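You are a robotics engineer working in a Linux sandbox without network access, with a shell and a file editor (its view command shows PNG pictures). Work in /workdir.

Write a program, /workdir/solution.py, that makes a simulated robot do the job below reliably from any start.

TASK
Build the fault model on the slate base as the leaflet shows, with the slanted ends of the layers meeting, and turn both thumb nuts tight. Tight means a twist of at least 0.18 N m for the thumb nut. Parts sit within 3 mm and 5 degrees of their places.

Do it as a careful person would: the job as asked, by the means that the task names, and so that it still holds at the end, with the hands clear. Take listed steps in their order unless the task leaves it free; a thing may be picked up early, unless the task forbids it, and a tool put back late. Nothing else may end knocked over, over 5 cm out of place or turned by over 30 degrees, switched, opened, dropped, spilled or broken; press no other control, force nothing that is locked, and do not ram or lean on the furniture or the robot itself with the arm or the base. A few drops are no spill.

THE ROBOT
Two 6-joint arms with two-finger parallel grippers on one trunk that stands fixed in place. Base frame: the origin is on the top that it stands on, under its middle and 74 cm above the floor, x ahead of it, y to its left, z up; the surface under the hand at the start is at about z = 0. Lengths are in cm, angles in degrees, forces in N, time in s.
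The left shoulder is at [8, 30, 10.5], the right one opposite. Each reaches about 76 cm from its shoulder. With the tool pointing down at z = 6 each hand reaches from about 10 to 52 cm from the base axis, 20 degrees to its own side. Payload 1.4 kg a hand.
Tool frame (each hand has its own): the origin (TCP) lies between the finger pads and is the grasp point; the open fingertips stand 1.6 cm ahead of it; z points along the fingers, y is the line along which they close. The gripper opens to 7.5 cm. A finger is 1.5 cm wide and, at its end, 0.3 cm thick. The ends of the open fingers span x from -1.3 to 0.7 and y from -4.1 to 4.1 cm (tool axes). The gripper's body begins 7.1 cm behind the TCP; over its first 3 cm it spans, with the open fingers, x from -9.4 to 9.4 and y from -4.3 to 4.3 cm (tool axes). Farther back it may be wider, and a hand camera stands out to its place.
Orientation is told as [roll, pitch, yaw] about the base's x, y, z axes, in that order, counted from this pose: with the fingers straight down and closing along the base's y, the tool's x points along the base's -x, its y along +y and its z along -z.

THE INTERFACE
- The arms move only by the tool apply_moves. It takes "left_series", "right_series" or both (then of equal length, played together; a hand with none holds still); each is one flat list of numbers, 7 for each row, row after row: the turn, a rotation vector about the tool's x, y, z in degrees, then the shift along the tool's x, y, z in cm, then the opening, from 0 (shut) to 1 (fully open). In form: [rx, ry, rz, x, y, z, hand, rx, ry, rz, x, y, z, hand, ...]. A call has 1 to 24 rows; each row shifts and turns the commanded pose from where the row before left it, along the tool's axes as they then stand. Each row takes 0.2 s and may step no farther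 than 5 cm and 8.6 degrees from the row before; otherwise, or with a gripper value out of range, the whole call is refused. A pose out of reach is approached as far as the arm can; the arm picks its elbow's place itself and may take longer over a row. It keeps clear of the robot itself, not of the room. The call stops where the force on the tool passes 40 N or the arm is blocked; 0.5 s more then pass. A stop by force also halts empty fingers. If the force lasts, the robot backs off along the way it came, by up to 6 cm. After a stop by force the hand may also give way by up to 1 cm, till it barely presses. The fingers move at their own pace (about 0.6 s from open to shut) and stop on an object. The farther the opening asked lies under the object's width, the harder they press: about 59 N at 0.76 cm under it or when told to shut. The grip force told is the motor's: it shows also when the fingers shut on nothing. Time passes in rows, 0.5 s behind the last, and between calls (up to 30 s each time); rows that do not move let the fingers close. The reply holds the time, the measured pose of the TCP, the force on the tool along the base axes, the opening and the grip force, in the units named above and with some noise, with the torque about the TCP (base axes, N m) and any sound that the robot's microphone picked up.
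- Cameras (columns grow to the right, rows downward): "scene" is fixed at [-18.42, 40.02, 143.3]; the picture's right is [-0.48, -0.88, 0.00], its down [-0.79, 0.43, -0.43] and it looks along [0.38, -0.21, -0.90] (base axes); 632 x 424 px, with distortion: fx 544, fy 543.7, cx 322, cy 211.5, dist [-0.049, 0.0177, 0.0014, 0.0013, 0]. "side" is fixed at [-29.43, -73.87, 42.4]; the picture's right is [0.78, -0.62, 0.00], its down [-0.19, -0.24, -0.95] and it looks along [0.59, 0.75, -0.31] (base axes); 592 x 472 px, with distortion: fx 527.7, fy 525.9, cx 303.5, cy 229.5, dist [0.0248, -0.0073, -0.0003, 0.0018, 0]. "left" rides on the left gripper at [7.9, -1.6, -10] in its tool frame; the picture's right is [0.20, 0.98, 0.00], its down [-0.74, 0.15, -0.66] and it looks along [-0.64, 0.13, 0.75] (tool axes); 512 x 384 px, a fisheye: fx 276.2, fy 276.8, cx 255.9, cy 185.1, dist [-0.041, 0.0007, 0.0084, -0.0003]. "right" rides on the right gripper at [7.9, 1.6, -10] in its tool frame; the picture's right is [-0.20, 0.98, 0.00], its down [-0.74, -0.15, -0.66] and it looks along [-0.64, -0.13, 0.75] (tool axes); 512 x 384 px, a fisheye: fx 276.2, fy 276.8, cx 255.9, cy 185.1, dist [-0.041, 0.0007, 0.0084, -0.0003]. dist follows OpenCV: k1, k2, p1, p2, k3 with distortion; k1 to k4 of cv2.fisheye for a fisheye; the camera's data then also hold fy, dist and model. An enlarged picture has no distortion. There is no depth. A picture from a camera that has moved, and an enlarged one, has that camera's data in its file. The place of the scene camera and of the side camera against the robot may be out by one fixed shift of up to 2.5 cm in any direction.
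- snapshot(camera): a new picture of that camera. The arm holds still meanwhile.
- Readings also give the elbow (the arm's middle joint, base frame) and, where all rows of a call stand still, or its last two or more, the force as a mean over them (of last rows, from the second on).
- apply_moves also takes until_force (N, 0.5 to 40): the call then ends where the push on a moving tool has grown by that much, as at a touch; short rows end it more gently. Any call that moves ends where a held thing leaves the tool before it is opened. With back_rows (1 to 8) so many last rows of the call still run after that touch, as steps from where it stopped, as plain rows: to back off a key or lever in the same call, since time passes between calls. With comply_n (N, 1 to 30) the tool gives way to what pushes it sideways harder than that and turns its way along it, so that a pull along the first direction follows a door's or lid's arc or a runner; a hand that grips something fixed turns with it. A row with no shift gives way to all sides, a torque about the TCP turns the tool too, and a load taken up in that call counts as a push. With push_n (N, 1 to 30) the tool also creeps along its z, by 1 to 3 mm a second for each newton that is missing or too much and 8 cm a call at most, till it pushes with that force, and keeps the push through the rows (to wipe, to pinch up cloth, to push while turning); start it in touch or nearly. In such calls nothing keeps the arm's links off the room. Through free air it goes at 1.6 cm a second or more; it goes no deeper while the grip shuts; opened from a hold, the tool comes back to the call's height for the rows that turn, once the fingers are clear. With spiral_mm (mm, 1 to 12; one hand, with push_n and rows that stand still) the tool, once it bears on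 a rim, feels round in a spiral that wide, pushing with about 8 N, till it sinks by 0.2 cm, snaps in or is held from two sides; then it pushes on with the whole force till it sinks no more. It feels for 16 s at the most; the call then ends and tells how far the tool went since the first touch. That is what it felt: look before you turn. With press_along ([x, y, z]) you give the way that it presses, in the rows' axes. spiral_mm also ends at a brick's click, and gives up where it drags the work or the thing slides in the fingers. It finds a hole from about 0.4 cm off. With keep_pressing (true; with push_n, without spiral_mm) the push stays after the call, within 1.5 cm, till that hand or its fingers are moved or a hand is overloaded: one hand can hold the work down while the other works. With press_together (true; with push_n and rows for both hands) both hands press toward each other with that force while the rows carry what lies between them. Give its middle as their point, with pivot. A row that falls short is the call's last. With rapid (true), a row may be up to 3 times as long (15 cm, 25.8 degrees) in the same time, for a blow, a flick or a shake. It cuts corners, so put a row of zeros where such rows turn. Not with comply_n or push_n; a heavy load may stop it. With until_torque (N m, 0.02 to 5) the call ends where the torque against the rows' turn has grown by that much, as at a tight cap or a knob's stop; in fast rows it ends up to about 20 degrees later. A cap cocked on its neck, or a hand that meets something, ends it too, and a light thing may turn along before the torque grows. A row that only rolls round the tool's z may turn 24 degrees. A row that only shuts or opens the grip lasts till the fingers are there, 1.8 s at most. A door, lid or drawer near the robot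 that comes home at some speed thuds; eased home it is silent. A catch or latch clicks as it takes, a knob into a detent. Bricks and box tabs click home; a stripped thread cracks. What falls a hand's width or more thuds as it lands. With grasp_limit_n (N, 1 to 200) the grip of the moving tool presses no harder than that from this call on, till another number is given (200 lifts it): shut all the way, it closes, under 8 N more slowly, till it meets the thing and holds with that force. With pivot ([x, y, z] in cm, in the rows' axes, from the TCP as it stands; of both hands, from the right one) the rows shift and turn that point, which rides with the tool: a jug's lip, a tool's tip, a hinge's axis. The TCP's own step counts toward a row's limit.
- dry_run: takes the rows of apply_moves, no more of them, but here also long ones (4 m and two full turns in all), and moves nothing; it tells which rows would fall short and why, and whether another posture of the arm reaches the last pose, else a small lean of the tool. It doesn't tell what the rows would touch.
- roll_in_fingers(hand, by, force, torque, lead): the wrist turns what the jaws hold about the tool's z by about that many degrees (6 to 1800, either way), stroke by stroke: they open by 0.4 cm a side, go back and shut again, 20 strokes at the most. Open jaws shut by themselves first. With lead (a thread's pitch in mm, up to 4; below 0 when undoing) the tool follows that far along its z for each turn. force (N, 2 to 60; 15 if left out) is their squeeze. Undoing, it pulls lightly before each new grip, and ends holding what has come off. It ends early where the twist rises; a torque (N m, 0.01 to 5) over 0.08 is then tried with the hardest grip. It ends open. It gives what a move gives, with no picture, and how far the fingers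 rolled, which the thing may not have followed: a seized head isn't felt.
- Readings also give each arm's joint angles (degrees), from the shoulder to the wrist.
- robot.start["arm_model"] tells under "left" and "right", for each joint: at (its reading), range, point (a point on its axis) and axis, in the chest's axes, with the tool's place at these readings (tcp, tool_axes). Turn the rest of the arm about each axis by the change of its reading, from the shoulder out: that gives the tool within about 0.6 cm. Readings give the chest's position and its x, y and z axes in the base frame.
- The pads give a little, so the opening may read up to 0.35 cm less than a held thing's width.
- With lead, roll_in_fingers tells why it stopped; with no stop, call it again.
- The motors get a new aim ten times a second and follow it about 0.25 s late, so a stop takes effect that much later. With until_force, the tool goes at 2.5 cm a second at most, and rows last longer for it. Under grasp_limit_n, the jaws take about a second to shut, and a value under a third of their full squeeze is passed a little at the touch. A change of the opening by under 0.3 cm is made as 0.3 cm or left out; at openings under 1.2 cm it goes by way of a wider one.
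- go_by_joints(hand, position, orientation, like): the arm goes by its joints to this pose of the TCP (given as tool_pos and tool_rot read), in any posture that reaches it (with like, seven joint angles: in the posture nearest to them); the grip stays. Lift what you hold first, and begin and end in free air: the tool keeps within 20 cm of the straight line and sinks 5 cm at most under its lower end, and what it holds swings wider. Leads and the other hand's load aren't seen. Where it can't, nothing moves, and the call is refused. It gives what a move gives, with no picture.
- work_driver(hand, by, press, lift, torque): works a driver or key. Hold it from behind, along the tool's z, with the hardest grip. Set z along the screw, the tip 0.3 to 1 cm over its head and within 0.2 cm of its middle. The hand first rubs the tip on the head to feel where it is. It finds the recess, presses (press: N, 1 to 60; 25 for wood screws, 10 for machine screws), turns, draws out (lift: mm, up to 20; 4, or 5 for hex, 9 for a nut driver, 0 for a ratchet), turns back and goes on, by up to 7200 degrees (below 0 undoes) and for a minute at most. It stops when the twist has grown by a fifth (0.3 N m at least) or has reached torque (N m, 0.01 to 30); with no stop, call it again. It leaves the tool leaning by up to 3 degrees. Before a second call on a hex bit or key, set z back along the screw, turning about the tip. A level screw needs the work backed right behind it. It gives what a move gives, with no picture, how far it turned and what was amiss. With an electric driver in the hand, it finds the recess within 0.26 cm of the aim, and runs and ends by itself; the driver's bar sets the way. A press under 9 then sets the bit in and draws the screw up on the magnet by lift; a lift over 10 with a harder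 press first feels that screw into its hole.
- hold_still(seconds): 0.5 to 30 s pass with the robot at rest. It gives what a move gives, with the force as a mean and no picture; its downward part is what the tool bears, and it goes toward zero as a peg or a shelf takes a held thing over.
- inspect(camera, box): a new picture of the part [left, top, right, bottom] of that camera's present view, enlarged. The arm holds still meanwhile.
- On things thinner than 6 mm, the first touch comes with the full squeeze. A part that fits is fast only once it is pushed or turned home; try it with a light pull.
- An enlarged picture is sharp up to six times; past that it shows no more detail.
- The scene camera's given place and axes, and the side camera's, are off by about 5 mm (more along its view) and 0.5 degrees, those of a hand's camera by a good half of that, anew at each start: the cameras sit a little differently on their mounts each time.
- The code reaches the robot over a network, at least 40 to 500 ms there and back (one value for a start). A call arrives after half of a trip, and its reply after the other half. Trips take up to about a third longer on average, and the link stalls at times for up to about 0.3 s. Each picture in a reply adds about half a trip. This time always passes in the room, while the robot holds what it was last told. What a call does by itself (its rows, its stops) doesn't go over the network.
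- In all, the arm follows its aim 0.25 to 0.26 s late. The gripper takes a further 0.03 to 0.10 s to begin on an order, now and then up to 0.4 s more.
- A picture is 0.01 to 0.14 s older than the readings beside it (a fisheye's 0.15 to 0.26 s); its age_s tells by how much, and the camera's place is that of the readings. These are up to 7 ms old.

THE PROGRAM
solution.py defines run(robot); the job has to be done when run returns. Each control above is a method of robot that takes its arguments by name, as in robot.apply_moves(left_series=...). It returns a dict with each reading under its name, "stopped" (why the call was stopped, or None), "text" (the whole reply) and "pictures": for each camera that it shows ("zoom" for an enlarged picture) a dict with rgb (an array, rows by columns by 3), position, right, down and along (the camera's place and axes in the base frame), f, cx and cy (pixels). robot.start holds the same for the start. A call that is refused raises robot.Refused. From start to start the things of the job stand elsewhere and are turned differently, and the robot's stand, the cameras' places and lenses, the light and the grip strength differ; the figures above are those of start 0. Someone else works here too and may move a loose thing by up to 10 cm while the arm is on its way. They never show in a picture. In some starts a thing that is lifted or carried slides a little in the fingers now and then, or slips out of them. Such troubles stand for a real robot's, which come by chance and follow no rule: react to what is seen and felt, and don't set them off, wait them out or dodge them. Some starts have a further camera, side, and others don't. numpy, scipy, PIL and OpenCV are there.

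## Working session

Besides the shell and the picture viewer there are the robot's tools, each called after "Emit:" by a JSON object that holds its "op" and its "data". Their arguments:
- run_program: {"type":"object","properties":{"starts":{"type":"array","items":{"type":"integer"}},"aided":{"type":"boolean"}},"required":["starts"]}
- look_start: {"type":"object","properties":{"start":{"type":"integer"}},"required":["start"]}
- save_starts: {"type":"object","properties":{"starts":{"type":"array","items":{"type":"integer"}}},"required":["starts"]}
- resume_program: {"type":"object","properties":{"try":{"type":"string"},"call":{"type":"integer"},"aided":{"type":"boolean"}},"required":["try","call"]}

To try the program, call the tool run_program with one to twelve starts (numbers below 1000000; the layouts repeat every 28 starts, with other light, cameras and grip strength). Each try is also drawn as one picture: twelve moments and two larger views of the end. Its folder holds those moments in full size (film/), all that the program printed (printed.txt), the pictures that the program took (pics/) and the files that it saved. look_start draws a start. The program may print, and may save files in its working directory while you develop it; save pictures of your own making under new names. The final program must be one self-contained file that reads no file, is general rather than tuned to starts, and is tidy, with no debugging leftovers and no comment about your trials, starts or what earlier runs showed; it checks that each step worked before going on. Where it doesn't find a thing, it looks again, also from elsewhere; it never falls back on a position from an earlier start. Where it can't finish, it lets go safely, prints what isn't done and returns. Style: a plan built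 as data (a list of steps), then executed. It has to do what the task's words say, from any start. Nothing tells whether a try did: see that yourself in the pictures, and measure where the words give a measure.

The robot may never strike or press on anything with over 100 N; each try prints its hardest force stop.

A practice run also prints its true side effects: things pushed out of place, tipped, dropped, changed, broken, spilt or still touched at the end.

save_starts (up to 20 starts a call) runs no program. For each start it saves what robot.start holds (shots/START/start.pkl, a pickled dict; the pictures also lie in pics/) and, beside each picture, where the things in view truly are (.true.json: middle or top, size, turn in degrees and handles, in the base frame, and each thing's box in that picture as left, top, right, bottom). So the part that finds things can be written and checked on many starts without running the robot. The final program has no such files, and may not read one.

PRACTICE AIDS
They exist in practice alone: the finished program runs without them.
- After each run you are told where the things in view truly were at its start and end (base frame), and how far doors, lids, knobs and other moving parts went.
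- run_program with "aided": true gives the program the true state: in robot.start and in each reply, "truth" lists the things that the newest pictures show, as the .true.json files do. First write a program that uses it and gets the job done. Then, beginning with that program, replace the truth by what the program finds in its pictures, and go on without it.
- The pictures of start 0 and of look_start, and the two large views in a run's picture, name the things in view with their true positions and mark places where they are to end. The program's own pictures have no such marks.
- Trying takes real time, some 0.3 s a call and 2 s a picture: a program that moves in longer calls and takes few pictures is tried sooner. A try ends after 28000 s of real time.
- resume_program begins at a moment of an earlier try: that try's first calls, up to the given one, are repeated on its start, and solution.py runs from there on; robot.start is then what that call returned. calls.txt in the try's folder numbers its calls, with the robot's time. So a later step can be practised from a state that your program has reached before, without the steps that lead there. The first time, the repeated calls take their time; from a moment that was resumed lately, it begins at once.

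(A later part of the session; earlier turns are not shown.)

```bash
cd /workdir/src && cat d_fit.py e_room.py f_calib.py
```

```text
# ---------------------------------------------------------------- fitting outlines to pictures


def nudge(d):
    """The pose of a small turn (degrees) and shift."""
    return pose(rot(d[:3]), d[3:])


def offset(A, B):
    D = inv(A) @ B
    return np.r_[rotvec(D), D[:3, 3]]


def adjoint(T):
    """Carries a small turn and shift out of frame T."""
    R, A = T[:3, :3], np.zeros((6, 6))
    A[:3, :3] = A[3:, 3:] = R
    A[3:, :3] = np.cross(np.eye(3), T[:3, 3]) @ R * (np.pi / 180)
    return A


def leeway(*deviations):
    """The covariance of independent turns about, and shifts along, a frame's axes."""
    return np.diag(np.square(deviations))


def sample(image, pixels):
    pixels = np.asarray(pixels, np.float32)
    return cv2.remap(image, pixels[..., 0], pixels[..., 1], cv2.INTER_LINEAR, borderMode=cv2.BORDER_REPLICATE)


def in_picture(view, pixels, border=3):
    x, y = pixels[..., 0], pixels[..., 1]
    inside = (x > border) & (y > border) & (x < view.width - 1 - border) & (y < view.height - 1 - border)
    if view.model == "fisheye":
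        inside &= np.hypot(x - view.width / 2, y - view.height / 2) < 0.53 * view.width
    return inside


def visible_marks(view, shape, T, blockers, spacing):
    """Marks on the edges of a shape at pose T (camera frame) that no blocker hides."""
    eye = inv(T)[:3, 3]
    step = spacing * np.linalg.norm(eye - shape.middle) / view.f[0]
    marks = shape.marks(eye, step)
    points = apply(T, marks[:, :3])
    keep = in_picture(view, view.pixels(points)) & (points[:, 2] > 1)
    for solid, at, grow in blockers:
        back = inv(at)
        keep &= ~solid.hides(back[:3, 3], apply(back, points), grow)
    return marks[keep]


def marks_in_view(view, marks, T):
    pixels = view.pixels(apply(T, marks[:, :3]))
    along = view.pixels(apply(T, marks[:, :3] + 0.02 * marks[:, 3:6])) - pixels
    along /= np.maximum(np.linalg.norm(along, axis=1, keepdims=True), 1e-9)
    return pixels, along, along[:, ::-1] * (1, -1)


def find_steps(view, pixels, along, normal, reach, blur):
    """The steps in colour across each mark: their distances from it and their weights."""
    pad = int(4 * blur) + 2
    s = np.arange(-reach - pad, reach + pad + 0.1, 0.5)
    grid = pixels[:, None] + s[None, :, None] * normal[:, None]
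    profile = np.mean([sample(view.levels, grid + t * blur * along[:, None]) for t in (-1.5, -0.5, 0.5, 1.5)], 0)
    sharp, broad = (ndimage.gaussian_filter1d(profile, k * blur, axis=1, order=1) * blur * n
                    for k, n in ((1.2, 5.0), (4.0, 10.0)))
    slope = np.linalg.norm(sharp, axis=2)
    left, mid, right = slope[:, :-2], slope[:, 1:-1], slope[:, 2:]
    peak = (mid > left) & (mid >= right) & (np.abs(s[1:-1]) <= reach)
    where = s[1:-1] + 0.25 * (left - right) / np.minimum(left - 2 * mid + right, -1e-6)
    sharp, broad = (np.linalg.norm(g / (profile + 30), axis=2)[:, 1:-1] for g in (sharp, broad))
    power = np.sqrt(sharp * np.minimum(broad, 2 * sharp)) * peak
    best = np.argsort(-power, axis=1)[:, :5]
    power = np.take_along_axis(power, best, 1)
    return np.take_along_axis(where, best, 1) * (power > 0), power ** 2 / (power ** 2 + 0.12 ** 2)


class Fit:
    """A pose in the camera's frame, and what the picture tells about it; found is how well each mark met an edge.

    T respects the prior pose; free is where the picture alone would put it.
    """

    def __init__(self, T, free=None, information=None, marks=np.zeros((0, 7)), found=np.zeros(0)):
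        self.T, self.free, self.information, self.marks, self.found = T, free, information, marks, found
        self.count, self.weights = len(marks), marks[:, 6] / (marks[:, 6].sum() + 1e-9)
        self.score = self.weights @ found

    def evidence(self, shape):
        """Above zero where the edges that tell a shape from its likes were found."""
        return (self.weights * (self.found - 0.45))[self.marks[:, 0] < shape.telling].sum()

    def merit(self, shape):
        return self.score + 2 * self.evidence(shape)


def fit_edges(view, shape, T, prior, covariance, reach, blockers, blur):
    """Move a shape from pose T (camera frame) till its edges lie on those in the picture."""
    stiff = np.linalg.inv(covariance)
    fine = 0.8 * blur
    widths = [max(fine, w) for w in (reach / 1.5, reach / 2.5, reach / 4.5)] + [1.3 * fine, fine]
    for stage, width in enumerate(widths):
        marks = visible_marks(view, shape, T, blockers, 5 * blur)
        if len(marks) < 8:
            return Fit(T)
        pixels, along, normal = marks_in_view(view, marks, T)
        where, weight = find_steps(view, pixels, along, normal, max(reach if stage == 0 else 2.5 * width, 2.5), blur)
        J = np.stack([((view.pixels(apply(T @ nudge(d), marks[:, :3])) - pixels) * normal).sum(1) / 0.01
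                      for d in 0.01 * np.eye(6)], 1)
        away, d = offset(prior, T), np.zeros(6)
        for _ in range(5):
            miss = where - (J @ d)[:, None]
            pull = weight * np.exp(-0.5 * (miss / width) ** 2)
            total = pull.sum(1)
            w = marks[:, 6] * total / (total + 0.3) / width ** 2
            information = J.T @ (J * w[:, None])
            aim = (pull * miss).sum(1) / np.maximum(total, 1e-9)
            d += np.linalg.solve(information + stiff, J.T @ (w * aim) - stiff @ (away + d))
        T = T @ nudge(d)
    found = (weight * np.exp(-0.5 * ((where - (J @ d)[:, None]) / (1.5 * fine)) ** 2)).max(1)
    free = T @ nudge(np.linalg.solve(information + leeway(*[0.3] * 3, *[1.0] * 3), stiff @ (away + d)))
    return Fit(T, free, information, marks, found)


def edge_scores(view, marks, T, moves, blur):
    """How well the marks lie on edges for each move (camera frame) of the shape at pose T."""
    key = "tensor %.1f" % blur
    if not hasattr(view, key):
        smooth = cv2.GaussianBlur(np.log(view.levels + 30), (0, 0), blur)
        gx, gy = (cv2.Sobel(smooth, cv2.CV_32F, *d) * (0.3 * blur) for d in ((1, 0), (0, 1)))
        setattr(view, key, np.dstack([(gx * gx).sum(2), (gx * gy).sum(2), (gy * gy).sum(2)]))
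    normal = marks_in_view(view, marks, T)[2]
    points = np.einsum("kij,nj->kni", moves[:, :3, :3], apply(T, marks[:, :3])) + moves[:, None, :3, 3]
    pixels = view.pixels(points)
    g = sample(getattr(view, key), pixels)
    nx, ny = normal.T
    across = g[..., 0] * nx * nx + 2 * g[..., 1] * nx * ny + g[..., 2] * ny * ny
    across = np.maximum(0, 3 * across - 2 * (g[..., 0] + g[..., 2]))
    return np.average(across / (across + 0.15 ** 2) * in_picture(view, pixels), axis=1, weights=marks[:, 6])


def search_edges(view, shape, T, span, swivel, blockers, blur, count=3):
    """The best few poses of a shape within span pixels and swivel degrees (about its z) of pose T."""
    pitch = 2.0 * blur
    shifts = np.arange(-span, span + 0.1, pitch)
    centre = apply(T, shape.middle)
    right = np.cross((0, 1, 0), centre)
    right /= np.linalg.norm(right)
    down = np.cross(centre, right) / np.linalg.norm(centre)
    grid = np.stack(np.meshgrid(shifts, shifts, indexing="ij"), -1).reshape(-1, 2) / view.f[0]
    moves = np.tile(np.eye(4), (len(grid), 1, 1))
    moves[:, :3, :3] = Rotation.from_rotvec(grid[:, :1] * down + grid[:, 1:] * right).as_matrix()
    poses = [T @ shift(*shape.middle) @ turn(z=a) @ shift(*-shape.middle)
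             for a in np.linspace(-swivel, swivel, 1 + 2 * int(np.ceil(swivel / 3.0)))]
    scores = np.zeros((len(poses), len(shifts), len(shifts)))
    for k, P in enumerate(poses):
        marks = visible_marks(view, shape, P, blockers, 8 * blur)
        if len(marks) >= 8:
            scores[k] = edge_scores(view, marks, P, moves, 1.6 * blur).reshape(scores.shape[1:])
    peaks = (scores * (scores == ndimage.maximum_filter(scores, 5))).ravel()
    return [moves[i % len(moves)] @ poses[i // len(moves)] for i in np.argsort(-peaks)[:count]]


def locate(view, shape, T, covariance, blockers=()):
    """The best fit of a shape that is expected at pose T (camera frame) with the given covariance."""
    centre = apply(T, shape.middle)
    across = np.eye(3) - np.outer(centre, centre) / (centre @ centre)
    J = across @ T[:3, :3] @ adjoint(shift(*-shape.middle))[3:]
    scale = view.f[0] / np.linalg.norm(centre)
    span = 2.5 * scale * math.sqrt(np.linalg.eigvalsh(J @ covariance @ J.T)[-1])
    swivel = min(2.0 * math.sqrt(covariance[2, 2]), 15.0) if shape.has_ends else 0.0
    blur = view.blur
    starts = [(T, 2.5 * blur), (T, np.clip(span, 5 * blur, 9 * blur))]
    if span > 7 * blur or swivel > 3:
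        starts += [(S, 6 * blur) for S in search_edges(view, shape, T, span, swivel, blockers, max(1.5 * blur, span / 24))]
    return max((fit_edges(view, shape, S, T, covariance, reach, blockers, blur) for S, reach in starts),
               key=lambda fit: fit.score)
# ---------------------------------------------------------------- the robot's shape

FULL_OPENING = 7.5
CAMERA = np.array([7.9, 1.6, -10.0])

# Balls round an arm's foot and round the trunk, which the robot keeps its hands out of.
PEDESTAL = np.array([(0, 0, 2, 6.8), (0, 0, 7, 6.8), (0, 0, 12, 7.8), (0, 6.5, 0, 5.8), (0, -6.5, 0, 5.8)])
TRUNK = np.array([(0, 0, 3, 5.0), (0, 0, 11, 4.0), (-3, 0, 17, 4.0)])


class Balls:
    """A body made of balls, given as rows of x, y, z and radius."""

    def __init__(self, rows):
        self.centres, self.radii = rows[:, :3], rows[:, 3]

    def height(self, points):
        return (cdist(points, self.centres) - self.radii).min(1)

    def hides(self, eye, points, grow=0.0):
        rays = points - eye
        length = np.linalg.norm(rays, axis=1, keepdims=True)
        along = rays / length @ (self.centres - eye).T
        nearest = np.clip(along, 0, length)
        beside = ((self.centres - eye) ** 2).sum(1) - 2 * along * nearest + nearest ** 2
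        return (beside < (self.radii + grow) ** 2).any(1)


def chain(a, b, n):
    return np.linspace(np.array(a, float), np.array(b, float), n)


def moved(T, balls):
    """Balls carried to a pose, or to each of many."""
    centres = balls[:, :3] @ np.swapaxes(T[..., :3, :3], -1, -2) + T[..., None, :3, 3]
    return np.concatenate([centres, np.broadcast_to(balls[:, 3:], centres.shape[:-1] + (1,))], -1)


def hand_balls(opening):
    """Balls in the tool's frame that cover the fingers, body, motor and camera."""
    y = opening / 2
    finger = np.vstack([chain((0.35, y + 0.2, 1.3, 0.3), (0.0, y + 1.1, -6.0, 1.3), 7),
                        chain((-0.5, y + 0.2, 1.3, 0.3), (-4.0, y + 0.9, -5.0, 1.3), 6),
                        chain((-6.3, y + 1.0, -6.4, 1.3), (-8.5, y + 1.0, -6.8, 1.3), 2)])
    body = [(x, v, -8.3, 1.4) for x in np.linspace(-8.4, -0.3, 6) for v in (-3.2, -1.6, 0, 1.6, 3.2)]
    rest = [(-4.4, 0, -11.5, 3.3), (-4.4, 0, -15, 3.6), (-8, 0, -10.5, 2), (8.3, 1.6, -10.6, 1.8),
            (8.3, -1.6, -10.6, 1.8)]
    return np.vstack([finger, finger * (1, -1, 1, 1), body, rest, chain((0, 0, -12, 1.2), (6, 0, -11.2, 1.6), 4)])


def hand_solids(opening):
    """The fingers and the gripper's body, as they block the hand camera's view."""
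    outline = ((0.6, 1.6, 0.3), (-0.7, 1.6, 0.3), (0.9, -7, 2.3), (-6.6, -7, 2.3))
    fingers = [Solid([(x, side * (opening / 2 + t), z) for x, z, thick in outline for t in (0, thick)])
               for side in (-1, 1)]
    return fingers + [box((-9.4, 0.9), (-4.5, 4.5), (-20, -6.0))]


def link_balls(kin, frames):
    """Balls along the upper arm, forearm and wrist."""
    shoulder, elbow, bend, wrist = kin.points[1:5]
    links = (chain((*shoulder, 5.5), (*elbow, 5.5), 5), chain((*elbow + (6, 0, 6), 5), (*bend, 4.5), 5),
             np.array([(*wrist, 5.5)]))
    return np.concatenate([moved(frames[..., i + 1, :, :], balls) for i, balls in enumerate(links)], -2)


def column(*rings):
    """The hull of level rings, each given as x, y, z and radius."""
    return Solid(np.vstack([arc_marks(ring[:3], ring[3], 10)[:, :3] for ring in rings]))


def fixed_solids(feet):
    """The camera's mast, and the arms' feet with their plates."""
    solids = [column((0, 0, 0, 5.7), (0, 0, 5, 5.7), (0, 0, 11, 3.7)), column((0, 0, 10, 2.9), (-22, 0, 60, 4.0))]
    for x, y, _ in feet:
        solids += [box((x - 3.8, x + 3.8), (y - 10.2, y + 10.2), (0, 0.4)), column((x, y, 0, 4.0), (x, y, 8, 4.0))]
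    return solids


def clearance(balls, obstacles):
    """How far each ball keeps off the obstacles, which are pairs of a body and its pose."""
    least = np.full(len(balls), 99.0)
    for body, T in obstacles:
        least = np.minimum(least, body.height(apply(inv(T), balls[:, :3])))
    return least - balls[:, 3]
# ---------------------------------------------------------------- what is not known exactly
# The cameras' places, the arms' true joint angles and the places of the things are estimated
# together from all sightings. The table's top is z = 0.


class Estimate:
    """All unknown numbers; the newest sightings are weighed anew each time, older ones are folded in."""

    WINDOW = 45

    def __init__(self):
        self.value, self.pull = np.zeros(0), np.zeros(0)
        self.information, self.covariance = np.zeros((0, 0)), np.zeros((0, 0))
        self.sightings, self.fresh = [], 0

    def add(self, guess, deviation):
        index, variance = len(self.value) + np.arange(len(guess)), np.square(deviation)
        self.value, self.pull = np.r_[self.value, guess], np.r_[self.pull, guess / variance]
        self.information, self.covariance = (np.pad(M, (0, len(guess))) for M in (self.information, self.covariance))
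        self.information[index, index], self.covariance[index, index] = 1 / variance, variance
        return index

    def tie(self, index, J, miss, deviation):
        """Know that a miss, which depends on some unknowns by J, is truly small."""
        self.information[np.ix_(index, index)] += J.T @ J / deviation ** 2
        self.pull[index] += J.T @ (J @ self.value[index] - miss) / deviation ** 2
        self.solve()

    @staticmethod
    def predict(eye, spot):
        """A spot's pose in a camera's frame, and how it depends on which unknowns."""
        (C, by_eye), (W, by_spot) = eye.model(), spot.model()
        return inv(C) @ W, adjoint(inv(W)) @ np.c_[-by_eye, by_spot], np.r_[eye.index, spot.index]

    def expect(self, eye, spot):
        T, J, index = self.predict(eye, spot)
        return T, J @ self.covariance[np.ix_(index, index)] @ J.T + eye.jitter(T)

    def record(self, eye, spot, fit):
        information = np.linalg.solve(3 * np.eye(6) + fit.information @ eye.jitter(fit.T), fit.information)
        self.sightings.append((eye, spot, fit.free, (information + information.T) / 2))
        self.fresh += 1

    def weigh_in(self, sighting, H, b, trusted=False):
        """Add a sighting to the normal equations; one that disagrees counts less."""
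        eye, spot, seen, information = sighting
        T, J, index = self.predict(eye, spot)
        miss = offset(seen, T)
        JW = J.T @ information / (1.0 if trusted else 1 + miss @ information @ miss / 12)
        H[np.ix_(index, index)] += JW @ J
        b[index] += JW @ (J @ self.value[index] - miss)

    def solve(self):
        for stage in range(6):
            H, b = self.information.copy(), self.pull.copy()
            for age, sighting in enumerate(reversed(self.sightings)):
                self.weigh_in(sighting, H, b, stage == 0 and age < self.fresh)
            self.covariance = np.linalg.inv(H)
            before, self.value = self.value, self.covariance @ b
            if stage and np.abs(self.value - before).max() < 0.03:
                break
        self.fresh = 0
        while len(self.sightings) > self.WINDOW:
            self.weigh_in(self.sightings.pop(0), self.information, self.pull)


class Spot:
    """Where a thing rests, for as long as nobody moves it."""

    def __init__(self, estimate, T, slack, swivel):
        self.estimate = estimate
        self.index = estimate.add((T[0, 3], T[1, 3], yaw_of(T)), (slack, slack, swivel))
        self.rest = inv(flat(*estimate.value[self.index])) @ T

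    def model(self):
        x, y, yaw = self.estimate.value[self.index]
        return flat(x, y, yaw) @ self.rest, adjoint(shift(x, y))[:, [3, 4, 2]]

    def turned_round(self):
        spot = copy.copy(self)
        spot.rest = self.rest @ turn(z=180)
        return spot


class Guess:
    """A pose that is only tried out."""

    index = np.zeros(0, int)

    def __init__(self, T):
        self.T = T

    def model(self):
        return self.T, np.zeros((6, 0))


def about(point, d):
    return shift(*point) @ nudge(d) @ shift(*-point)


class FixedEye:
    """The true pose of a picture from a fixed camera."""

    DEVIATION = (0.4, 0.4, 0.4, 1.4, 1.4, 1.4)

    def __init__(self, estimate, index, read):
        self.estimate, self.index, self.read = estimate, index, read

    def model(self):
        T = about(self.read[:3, 3], self.estimate.value[self.index]) @ self.read
        return T, adjoint(shift(*T[:3, 3]))

    @staticmethod
    def jitter(T):
        return leeway(0.15, 0.15, 0.15, 0.04, 0.04, 0.04)


class ArmModel:
    """How an arm truly stands at given motor angles: offsets, play, sag under its weight, foot, camera mount."""

    MASSES = np.array([1.3, 1.0, 0.45, 0.4, 0.7])
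    GRIPPER_CENTRE = (-3.5, 0.0, -9.0)
    GUESS = np.r_[np.zeros(6), (-0.13, 0.04, 0.05, 0.4, 0.85, 1.0), (0, -0.6, 0, 0, 0, 0), np.zeros(6)]
    DEVIATION = np.r_[(0.6, 0.7, 1.0, 3.0, 3.0, 3.0), (0.05, 0.03, 0.04, 0.2, 0.3, 0.6),
                      (0.5, 0.7, 0.3, 2.0, 2.0, 1.0), (0.25, 0.25, 0.25, 0.3, 0.3, 0.3)]

    def __init__(self, estimate, kin, q):
        """In the starting posture q the tool may be turned by degrees, but is shifted by millimetres only."""
        self.estimate, self.kin = estimate, kin
        self.index = estimate.add(self.GUESS, self.DEVIATION)
        T, J = HandEye(self, q, 0.0, kin.forward(q)).model()
        estimate.tie(self.index[:18], (adjoint(shift(*-T[:3, 3])) @ J)[3:, :18], (T - kin.forward(q))[:3, 3], 0.4)

    def errors(self):
        return self.estimate.value[self.index].reshape(4, 6)

    def stand(self):
        return about(self.kin.foot, self.errors()[2])

    def mount(self):
        return about(CAMERA * (1, 0, 1), self.errors()[3])

    def axes(self, frames):
        frames = np.array(frames)
        return (np.einsum("nij,nj->ni", frames[:, :3, :3], self.kin.AXES),
                np.einsum("nij,nj->ni", frames[:, :3, :3], self.kin.points) + frames[:, :3, 3])

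    def loads(self, q, play):
        """What makes each joint give: the way the foot last turned, and gravity's torques in N m."""
        frames = self.kin.frames(q)
        axes, points = self.axes(frames)
        gripper = apply(frames[5] @ self.kin.home, self.GRIPPER_CENTRE)
        centres = np.vstack([(points[1:4] + points[2:5]) / 2, points[4], gripper])
        levers = [self.MASSES[i:] @ (centres[i:] - points[i + 1]) for i in range(5)]
        return np.r_[play, (np.cross(levers, -0.0981 * UP) * axes[1:]).sum(1)]

    def true_joints(self, q, loads):
        offsets, give = self.errors()[:2]
        return q + offsets + give * loads

    def tool(self, q, play):
        return self.stand() @ self.kin.forward(self.true_joints(q, self.loads(q, play)))

    def motor_joints(self, T, play=0.0):
        """Motor angles that put the tool at a true pose, or None."""
        q = self.kin.inverse(inv(self.stand()) @ T)
        if q is None:
            return None
        offsets, give = self.errors()[:2]
        return q - offsets - give * self.loads(q - offsets, play)


class HandEye:
    """The true pose of a picture from a hand's camera."""

    def __init__(self, arm_model, q, play, read):
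        self.arm, self.index, self.q = arm_model, arm_model.index, q
        self.loads = arm_model.loads(q, play)
        self.on_tool = inv(arm_model.kin.forward(q)) @ read

    def model(self):
        arm = self.arm
        stand = arm.stand()
        frames = stand @ np.array(arm.kin.frames(arm.true_joints(self.q, self.loads)))
        axes, points = arm.axes(frames)
        joints = np.c_[axes, np.cross(points, axes) * (np.pi / 180)].T
        tool = frames[5] @ arm.kin.home
        J = np.c_[joints, joints * self.loads, adjoint(shift(*arm.kin.foot)), adjoint(tool @ shift(*CAMERA * (1, 0, 1)))]
        return tool @ arm.mount() @ self.on_tool, J

    @staticmethod
    def jitter(T):
        A = adjoint(inv(T))
        return A @ leeway(0.08, 0.08, 0.08, 0.03, 0.03, 0.03) @ A.T
```

```bash
cd /workdir/src && cat h_room.py i_afind.py i_calibrate.py
```

```text
# ---------------------------------------------------------------- what the robot knows of the room


class Thing:
    """Something that rests at a spot, is built onto the base, is in a hand, or is missing."""

    def __init__(self, shape):
        self.shape, self.name = shape, shape.name
        self.kind = self.name.replace("left ", "").replace("right ", "")
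        self.spot = self.base = self.seat = None

    @property
    def placed(self):
        return self.base.placed if self.base else self.spot is not None

    @property
    def T(self):
        return self.base.T @ self.seat if self.base else self.spot.model()[0]

    @property
    def centre(self):
        return apply(self.T, self.shape.middle)


class Room:
    def __init__(self, robot):
        self.robot, self.reading = robot, robot.start
        self.estimate = Estimate()
        self.scene = self.estimate.add(np.zeros(6), FixedEye.DEVIATION)
        self.arms = [Arm(self, "left"), Arm(self, "right")]
        self.base, self.leaflet = Thing(Base()), Thing(Leaflet())
        self.layers = [Thing(Layer(side, level)) for side in (-1, 1) for level in range(6)]
        self.nuts = [Thing(Nut()), Thing(Nut())]
        self.things = [self.base, self.leaflet] + self.layers + self.nuts
        self.fixtures = [(solid, np.eye(4)) for solid in fixed_solids(arm.kin.foot for arm in self.arms)]
        self.label_looks = []
        self.mark_table()

    def mark_table(self):
        """What lies between the things and the robot's feet is table."""
        points = [thing.centre for thing in self.things if thing.placed] + [arm.kin.foot for arm in self.arms]
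        self.table = Solid([(x, y, z) for x, y, _ in points + [(25, 0, 0)] for z in (-50, 50)])

    def fixed(self):
        """The robot's fixed parts, and the space where a tall thing that isn't found yet may stand."""
        unknown = [thing.shape.haunt for thing in (self.base, self.leaflet) if not thing.placed]
        return self.fixtures + [(solid, np.eye(4)) for solid in unknown]

    def loose(self):
        held = [arm.load for arm in self.arms]
        return [thing for thing in self.things if not thing.base and thing not in held]

    def missing(self):
        return [thing for thing in self.loose() if not thing.spot]

    def other(self, arm):
        return self.arms[arm is self.arms[0]]

    def bodies(self, without=()):
        return [(solid, T) for thing in self.things if thing.placed and thing not in without
                for T in [thing.T] for solid in thing.shape.solids]

    def obstacles(self, arm, without=()):
        return self.fixed() + self.bodies(without) + [(Balls(self.other(arm).balls()), np.eye(4))]

    def rest(self, seconds=0.5):
        self.reading = self.robot.hold_still(seconds=seconds)
        for arm in self.arms:
            arm.update()

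    # Pictures

    def view(self, picture, arm=None):
        view = View(picture)
        view.arm = arm
        view.eye = HandEye(arm.model, arm.q, arm.play, view.T) if arm else FixedEye(self.estimate, self.scene, view.T)
        view.T = view.eye.model()[0]
        view.robot = [(Balls(other.balls()), np.eye(4), 0.7) for other in self.arms if other is not arm]
        view.robot += [(solid, arm.tool, 0.15) for solid in hand_solids(arm.opening + 0.2)] if arm else []
        view.robot += [(other.load.shape.solid, other.tool @ inv(other.grasp), 0.2) for other in self.arms if other.load]
        return view

    def snapshot(self, arm=None):
        """A picture from a hand's camera, or from the scene camera."""
        if arm:
            self.rest()
        camera = arm.side if arm else "scene"
        return self.view(self.robot.snapshot(camera=camera)["pictures"][camera], arm)

    def zoom(self, view, points, border):
        """An enlarged picture of the part of a view that holds some points."""
        pixels = view.project(points)
        size = np.array([view.width, view.height])
        low, high = np.clip(pixels.min(0) - border, 0, size - 24), np.clip(pixels.max(0) + border, 24, size)
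        reply = self.robot.inspect(camera=view.arm.side if view.arm else "scene", box=[int(v) for v in (*low, *high)])
        return self.view(reply["pictures"]["zoom"], view.arm)

    def close_up(self, arm, centre, radius):
        """An enlarged picture, from a hand's camera, of what lies round a point."""
        view = self.snapshot(arm)
        return self.zoom(view, centre + radius * np.vstack([view.T[:3, :2].T, -view.T[:3, :2].T]), 0)

    def blockers(self, view, thing):
        back = inv(view.T)
        found = [(body, T, 0.05) for body, T in self.bodies([thing]) if not (thing.base and body in thing.base.shape.solids[:1])]
        found += [entry for entry in view.robot if entry[0] is not thing.shape.solid]
        return [(body, back @ T, grow) for body, T, grow in found]

    def fit(self, view, thing, spot, extra=0.0, part=None):
        """Fit a thing, or a part of it, near a spot; extra is a further covariance."""
        view.T, shape = view.eye.model()[0], part or thing.shape
        T, covariance = self.estimate.expect(view.eye, spot)
        centre = apply(T, shape.middle)
        if centre[2] < 1 or not in_picture(view, view.pixels(centre), -0.3 * view.width):
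            return Fit(T)
        fit = locate(view, shape, T, 2 * covariance + extra, self.blockers(view, thing))
        fit.world = view.T @ fit.T
        note_fit(view, thing, fit)  # dev
        return fit

    def pin(self, view, thing, fit, slack=3.0, swivel=10.0, T=None):
        """Give a thing a new spot, from a fit."""
        T = fit.world if T is None else T
        thing.spot = Spot(self.estimate, flat(T[0, 3], T[1, 3], yaw_of(T)), slack, swivel)
        self.estimate.record(view.eye, thing.spot, fit)
        self.estimate.solve()

    def learn_from(self, view, without=()):
        """Let the loose things that a hand's camera shows sharpen the estimate; forget those that aren't there."""
        for thing in [self.base] + self.layers:
            if thing.spot and thing not in without and np.linalg.norm(thing.centre - view.T[:3, 3]) < 45:
                fit = self.fit(view, thing, thing.spot)
                if fit.count >= 40 and fit.score > thing.shape.clear:
                    self.estimate.record(view.eye, thing.spot, fit)
                elif fit.count >= 60 and fit.score < 0.4 and thing is not self.base:
                    log("    moved", thing.name)  # dev
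                    thing.spot = None
        if self.estimate.fresh:
            self.estimate.solve()

    def refind(self, view, thing):
        """Measure a loose thing's place anew; False if it isn't close to its spot, or its twin lies there."""
        fit = self.fit(view, thing, thing.spot, leeway(0, 0, 3.0, 0.6, 0.6, 0))
        if fit.count < 20 or fit.score < thing.shape.clear:
            thing.spot = None
            return False
        self.pin(view, thing, fit, 0.6, 3.0, thing.T)
        for twin in self.loose():
            if twin.kind == thing.kind and twin.name != thing.name:
                other = locate(view, twin.shape, fit.T, leeway(*[0.3] * 3, *[0.1] * 3), self.blockers(view, thing))
                log("      twin %.2f %.2f" % (fit.merit(thing.shape), other.merit(twin.shape)))  # dev
                if other.merit(twin.shape) > fit.merit(thing.shape) + 0.08:
                    thing.spot, twin.spot = twin.spot, thing.spot
                    return False
        return True

    def see_load(self, view, covariance):
        """Measure how the thing lies in the fingers; whether it is there."""
        arm = view.arm
        view.T = view.eye.model()[0]
        fit = locate(view, arm.load.shape, inv(view.T) @ arm.tool @ inv(arm.grasp), covariance, self.blockers(view, arm.load))
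        note_fit(view, arm.load, fit)  # dev
        if fit.count < 20 or fit.score < arm.load.shape.clear - 0.1:
            return False
        arm.grasp = inv(view.T @ fit.T) @ arm.tool
        return True
# ---------------------------------------------------------------- finding things

# Colours against that of the table's top, as logarithms: brightness, red over green, green over blue.
TINTS = {"top": (0, 0, 0), "black": (-0.4, -0.02, -0.08), "pink": (0.36, 0.2, -0.03), "red": (-0.2, 0.56, 0.13),
         "blue": (0.02, -0.21, -0.23), "cream": (0.45, 0.01, 0.03), "green": (-0.19, -0.21, 0.39),
         "yellow": (0.11, 0.13, 0.69), "amber": (-0.05, 0.25, 0.45)}
ARM_LENGTH = 72.0


class Survey:
    """Which tint each pixel of a view has, and which pixels show nothing that is known already."""

    def __init__(self, room, view):
        self.room, self.view, self.suspects = room, view, []
        self.pixels = np.stack(np.meshgrid(np.arange(0.0, view.width, 4), np.arange(0.0, view.height, 4)), -1)
        rays = view.rays(self.pixels) @ view.T[:3, :3].T
        self.ground = view.T[:3, 3] + rays * (view.T[2, 3] / np.maximum(-rays[:, 2:], 0.2))
        self.known = ~in_picture(view, self.pixels.reshape(-1, 2), -1)
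        for body, T, grow in view.robot + [(body, T, 1.0) for body, T in room.fixtures]:
            self.cover(body, T, grow)
        ahead = np.linalg.norm(self.ground - (30, 0, 0), axis=1) + 999 * self.known
        near = self.pixels.reshape(-1, 2)[ahead <= max(35, np.percentile(ahead, 15))].astype(int)
        light = np.log(cv2.GaussianBlur(view.levels, (0, 0), 0.7) + 10)
        light -= np.median(light[near[:, 1], near[:, 0]], 0)
        colour = np.dstack([light.mean(2), light[..., 0] - light[..., 1], light[..., 1] - light[..., 2]])
        like = {name: 1 / (1e-3 + np.square((colour - tint) * (0.45, 1, 1)).sum(2)) ** 3 for name, tint in TINTS.items()}
        total = sum(like.values())
        self.like = {name: (image / total).astype(np.float32) for name, image in like.items()}

    def cover(self, body, T, grow):
        back = inv(T)
        self.known |= body.hides(apply(back, self.view.T[:3, 3]), apply(back, self.ground), grow)

    def match(self, shape, poses):
        """How well a shape's colour fills it, and ends round it, at each pose; and how much of it is in sight."""
        own = sum(self.like[tint] for tint in shape.tints)
        sight = (~self.known).reshape(self.pixels.shape[:2]).astype(np.float32)
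        shares = []
        for points, images in ((shape.inside, [own]), (shape.around, [own, self.like["top"]])):
            pixels = self.view.project(points @ np.swapaxes(poses[:, :3, :3], 1, 2) + poses[:, None, :3, 3])
            seen = sample(sight, pixels / 4) * in_picture(self.view, pixels, 0)
            shares += [seen.mean(1)] + [(sample(image, pixels) * seen).sum(1) / (seen.sum(1) + 1e-6) for image in images]
        visible, filled, _, spilt, bare = shares
        return filled * (1 - spilt) * np.minimum(1, bare / shape.bare + 0.01 / shape.bare), visible

    def likeliest(self, shape, tried):
        """The best match of a shape on the table, away from places already tried: its score and its middle's pose."""
        own, pitch = sum(self.like[tint] for tint in shape.tints), shape.pitch
        grid = np.stack(np.meshgrid(np.arange(0, ARM_LENGTH + 10, pitch), np.arange(-100, 100, pitch), 0), -1)[:, :, 0]
        pixels, places = self.view.project(grid + shape.inside.mean(0) * UP), grid.reshape(-1, 3)
        keep = cdist(places, [arm.kin.foot for arm in self.room.arms]).min(1) < ARM_LENGTH
        if shape.bare > 0.1:
            keep &= cv2.dilate(sample(own, pixels) * in_picture(self.view, pixels), np.ones((3, 3))).ravel() > 0.5
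        for T in tried:
            keep &= np.linalg.norm(places - T[:3, 3], axis=1) > 5 * pitch
        places, best = places[keep], (0.0, None)
        for yaw in shape.headings if len(places) else ():
            poses = np.tile(turn(z=yaw) @ shift(-shape.middle[0]), (len(places), 1, 1))
            poses[:, :3, 3] += places
            score, visible = self.match(shape, poses)
            score *= np.clip(2 * visible / shape.in_sight - 1, 0, 1) * (0.9 + 0.1 * visible)
            if score.max() > best[0]:
                best = (score.max(), flat(*places[score.argmax(), :2], yaw))
        return best

    def identify(self, kin, middle):
        """Find out from an enlarged picture which of some like things lies at a pose, and give it its spot."""
        room, first = self.room, kin[0].shape
        outline = np.vstack([first.around] + [solid.corners for solid in first.solids]) - (first.middle[0], 0, 0)
        view, fits = room.zoom(self.view, apply(middle, outline), 10), []
        doubt = leeway(0.7, 0.7, 5, first.pitch, first.pitch, 0.5)
        for thing in kin:
            tries, blockers = [], room.blockers(view, thing)
            for swivel in first.ways_round:
                T = middle @ turn(z=swivel) @ shift(-thing.shape.middle[0])
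                tries.append(locate(view, thing.shape, inv(view.T) @ T, doubt, blockers))
            fit = max(tries, key=lambda fit: fit.score + fit.evidence(thing.shape) / 2)
            fit.world = view.T @ fit.T
            fits.append((fit.merit(thing.shape) - 1e-6 * thing.placed, thing, fit))
        _, thing, fit = max(fits, key=lambda entry: entry[0])
        note_fit(view, thing, fit)  # dev
        log("    identify", thing.name, *["%.2f/%.3f" % (f.score, f.evidence(t.shape)) for _, t, f in fits])  # dev
        if fit.count >= 20 and fit.score > thing.shape.clear and fit.evidence(thing.shape) > 0.03:
            if thing.spot:
                next(other for other in kin if not other.spot).spot = thing.spot
            room.pin(view, thing, fit)
            for body, T in room.bodies([other for other in room.things if thing not in (other, other.base)]):
                self.cover(body, T, 0.2)

    def run(self):
        """Forget the spots that are seen to be empty, then look for all that is missing."""
        room = self.room
        for thing in room.layers + room.nuts:
            if thing.spot:
                near = np.array([shift(x, y) @ thing.T for x in (-0.5, 0, 0.5) for y in (-0.5, 0, 0.5)])
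                score, visible = self.match(thing.shape, near)
                if visible.min() > 0.95 and score.max() < 0.3:
                    log("    gone", thing.name, score.max())  # dev
                    thing.spot = None
        for body, T in room.bodies():
            self.cover(body, T, 0.2)
        for name in dict.fromkeys(thing.kind for thing in room.missing()):
            kin, tried = [thing for thing in room.loose() if thing.kind == name], []
            while len(tried) < 5 and not all(thing.spot for thing in kin):
                score, middle = max((self.likeliest(thing.shape, tried) for thing in kin), key=lambda entry: entry[0])
                if score < 0.4:
                    break
                log("    candidate", name, round(score, 2), middle[:2, 3], round(yaw_of(middle)))  # dev
                self.identify(kin, middle)
                tried.append(middle)
                if score > 0.55:
                    self.suspects.append(middle[:3, 3])

    def explains(self, points):
        """Whether the view shows bare table at each of some points."""
        pixels = self.view.project(points)[None]
        return ((sample(cv2.blur(self.like["top"], (5, 5)), pixels) > 0.7) & in_picture(self.view, pixels))[0]


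def park(arm):
    """Swing an arm out to its own side."""
    if abs(arm.q[0] - 95 * arm.outward) > 5 or arm.tool[2, 3] < 12:
        arm.travel(arm.at_polar(95 * arm.outward, 24, 14, 0, -8))


def glance(room, arm=None):
    """See, without moving, whether things still lie where they did, and where they are if not."""
    views = [room.snapshot(each) for each in dict.fromkeys([arm, None])]
    if arm:
        room.learn_from(views[0])
    Survey(room, views[-1]).run()
    if arm and room.missing():
        Survey(room, views[0]).run()


def lookouts(room, arm, suits=lambda T: True):
    """Some free poses over the table to look from."""
    rng, found, obstacles = np.random.default_rng(0), [], room.fixed() + room.bodies()
    for _ in range(20000):
        T = arm.at_polar(*rng.uniform((-110, 16, 8, -110, -40, -12), (110, 45, 24, 110, 10, 12)))
        if (suits(T) and room.table.height(T[:3, 3]) < 10 and arm.margin(T) > 7
                and arm.leeways([T], hand_balls(FULL_OPENING), obstacles)[0] > 5):
            found.append(T)
            if len(found) == 80:
                break
    return found


def well_seen(T, points):
    """Which points on the table the camera of a hand at pose T sees steeply, and not behind the fingers."""
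    rays = apply(inv(T), points) - CAMERA * (1, 0, 1)
    distance = np.linalg.norm(rays, axis=1)
    rays /= distance[:, None]
    return ((distance < 50) & (rays @ (-0.64, 0, 0.77) > 0.8) & (rays @ (-0.75, 0, 0.66) < 0.93)
            & (rays @ T[2, :3] < -0.6))


def search(room, wanted):
    """Look for all that is missing, from above and then from the hands, till the wanted things are found."""
    cells = dots(np.arange(3, ARM_LENGTH, 3.0), np.arange(-90, 91, 3.0), 0)
    unseen, suspected = np.ones(len(cells)), np.zeros(len(cells), bool)

    def look(arm=None):
        survey = Survey(room, room.snapshot(arm))
        survey.run()
        room.mark_table()
        unseen[survey.explains(cells)] *= 0.2
        for place in survey.suspects:
            near = np.linalg.norm(cells - place, axis=1) < 5
            unseen[near & ~suspected], suspected[near] = 10, True
        unseen[clearance(np.c_[cells, np.zeros(len(cells))], room.bodies()) < 2] = 0
        log("   missing", [thing.name for thing in room.missing()])  # dev
        return not set(wanted) & set(room.missing())

    for arm in room.arms:
        park(arm)
    if look():
        return True
    views = [(arm, T, well_seen(T, cells)) for arm in room.arms for T in lookouts(room, arm)]
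    for _ in range(min(14, len(views))):
        worth = unseen / (1 + np.maximum(room.table.height(cells), 0) / 6) ** 2
        arm, T, seen = views.pop(int(np.argmax([worth @ seen for _, _, seen in views])))
        park(room.other(arm))
        arm.aperture = arm.aperture if arm.load else FULL_OPENING
        if arm.leeways([T], arm.cargo(), room.obstacles(arm))[0] > 3:
            arm.travel(T, 3.0)
            if look(arm) or look():
                return True
        unseen[seen] *= 0.1
    return False


def find(room, *things):
    """Make sure that the places of some things are known."""
    if set(things) & set(room.missing()) and not search(room, things):
        raise Trouble("not found: " + ", ".join(thing.name for thing in things if not thing.placed))
# ---------------------------------------------------------------- getting to know the arms


def label_contrast(room, view, T):
    """How much brighter than its ends the middle of the base's nearer long face is; with the sign of that face."""
    side = np.sign(apply(inv(T), np.zeros(3))[1])
    levels = []
    for xs in (np.linspace(-4.5, 4.5, 12), (-12, -10.5, -9, -7.5, 7.5, 9, 10.5, 12)):
        points = apply(T, dots(xs, [side * 5.95], 0.0)[:, None] + np.outer((0.8, 1.1, 1.4), UP)).reshape(-1, 3)
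        keep = in_picture(view, view.pixels(points))
        for solid, at, grow in room.blockers(view, room.base):
            keep &= ~solid.hides(inv(at)[:3, 3], apply(inv(at), points), grow + 0.2)
        if keep.sum() < 9:
            return None
        levels.append(np.percentile(sample(view.levels, view.pixels(points[keep])[None]).mean(2), 60))
    return side, math.log((levels[0] + 10) / (levels[1] + 10))


def read_label(room):
    """Turn the base's frame so that the label is at -y."""
    votes = [-side * np.clip(contrast - 0.3, -0.3, 0.3) for side, contrast in room.label_looks]
    log("   label", [(int(s), round(c, 2)) for s, c in room.label_looks])  # dev
    if abs(sum(votes)) < 0.3:
        raise Trouble("the base's label can't be made out")
    if sum(votes) < 0:
        room.base.spot = room.base.spot.turned_round()
    room.base.shape.headings = yaw_of(room.base.T) + np.arange(-80, 81, 10)


def calibrate(room, arm):
    """Look at the base from the poses where the arm's model is least sure."""
    find(room, room.base, room.leaflet)
    park(room.other(arm))
    target = room.base.centre

    def faces_base(T):
        ray = apply(inv(T), target) - CAMERA * (1, 0, 1)
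        return ray @ (-0.35, 0, 0.94) > 0.9 * np.linalg.norm(ray) and np.linalg.norm(ray) < 42

    def doubt(T):
        q = arm.joints(T)
        eye = HandEye(arm.model, q, 0.0, arm.kin.forward(q))
        C, J = eye.model()
        J = adjoint(inv(C)) @ J * np.array([0.2, 0.2, 0.2, 1, 1, 1])[:, None]
        return np.trace(J @ room.estimate.covariance[np.ix_(eye.index, eye.index)] @ J.T)

    poses, seen = lookouts(room, arm, faces_base), 0
    for _ in range(min(12, len(poses))):
        T = poses.pop(int(np.argmax([doubt(T) / (60 + arm.span(arm.q, arm.joints(T))) for T in poses])))
        arm.travel(T, 4.0 if seen < 2 else 2.5)
        view = room.snapshot(arm)
        fit = room.fit(view, room.base, room.base.spot)
        if fit.count >= 60 and fit.score > room.base.shape.clear:
            room.estimate.record(view.eye, room.base.spot, fit)
            room.estimate.solve()
            room.learn_from(view, [room.base])
            room.label_looks += filter(None, [label_contrast(room, view, fit.T)])
            seen += 1
        if seen == 7:
            return
    room.base.spot = None
    raise Trouble("the %s hand's camera doesn't find the base" % arm.side)
```

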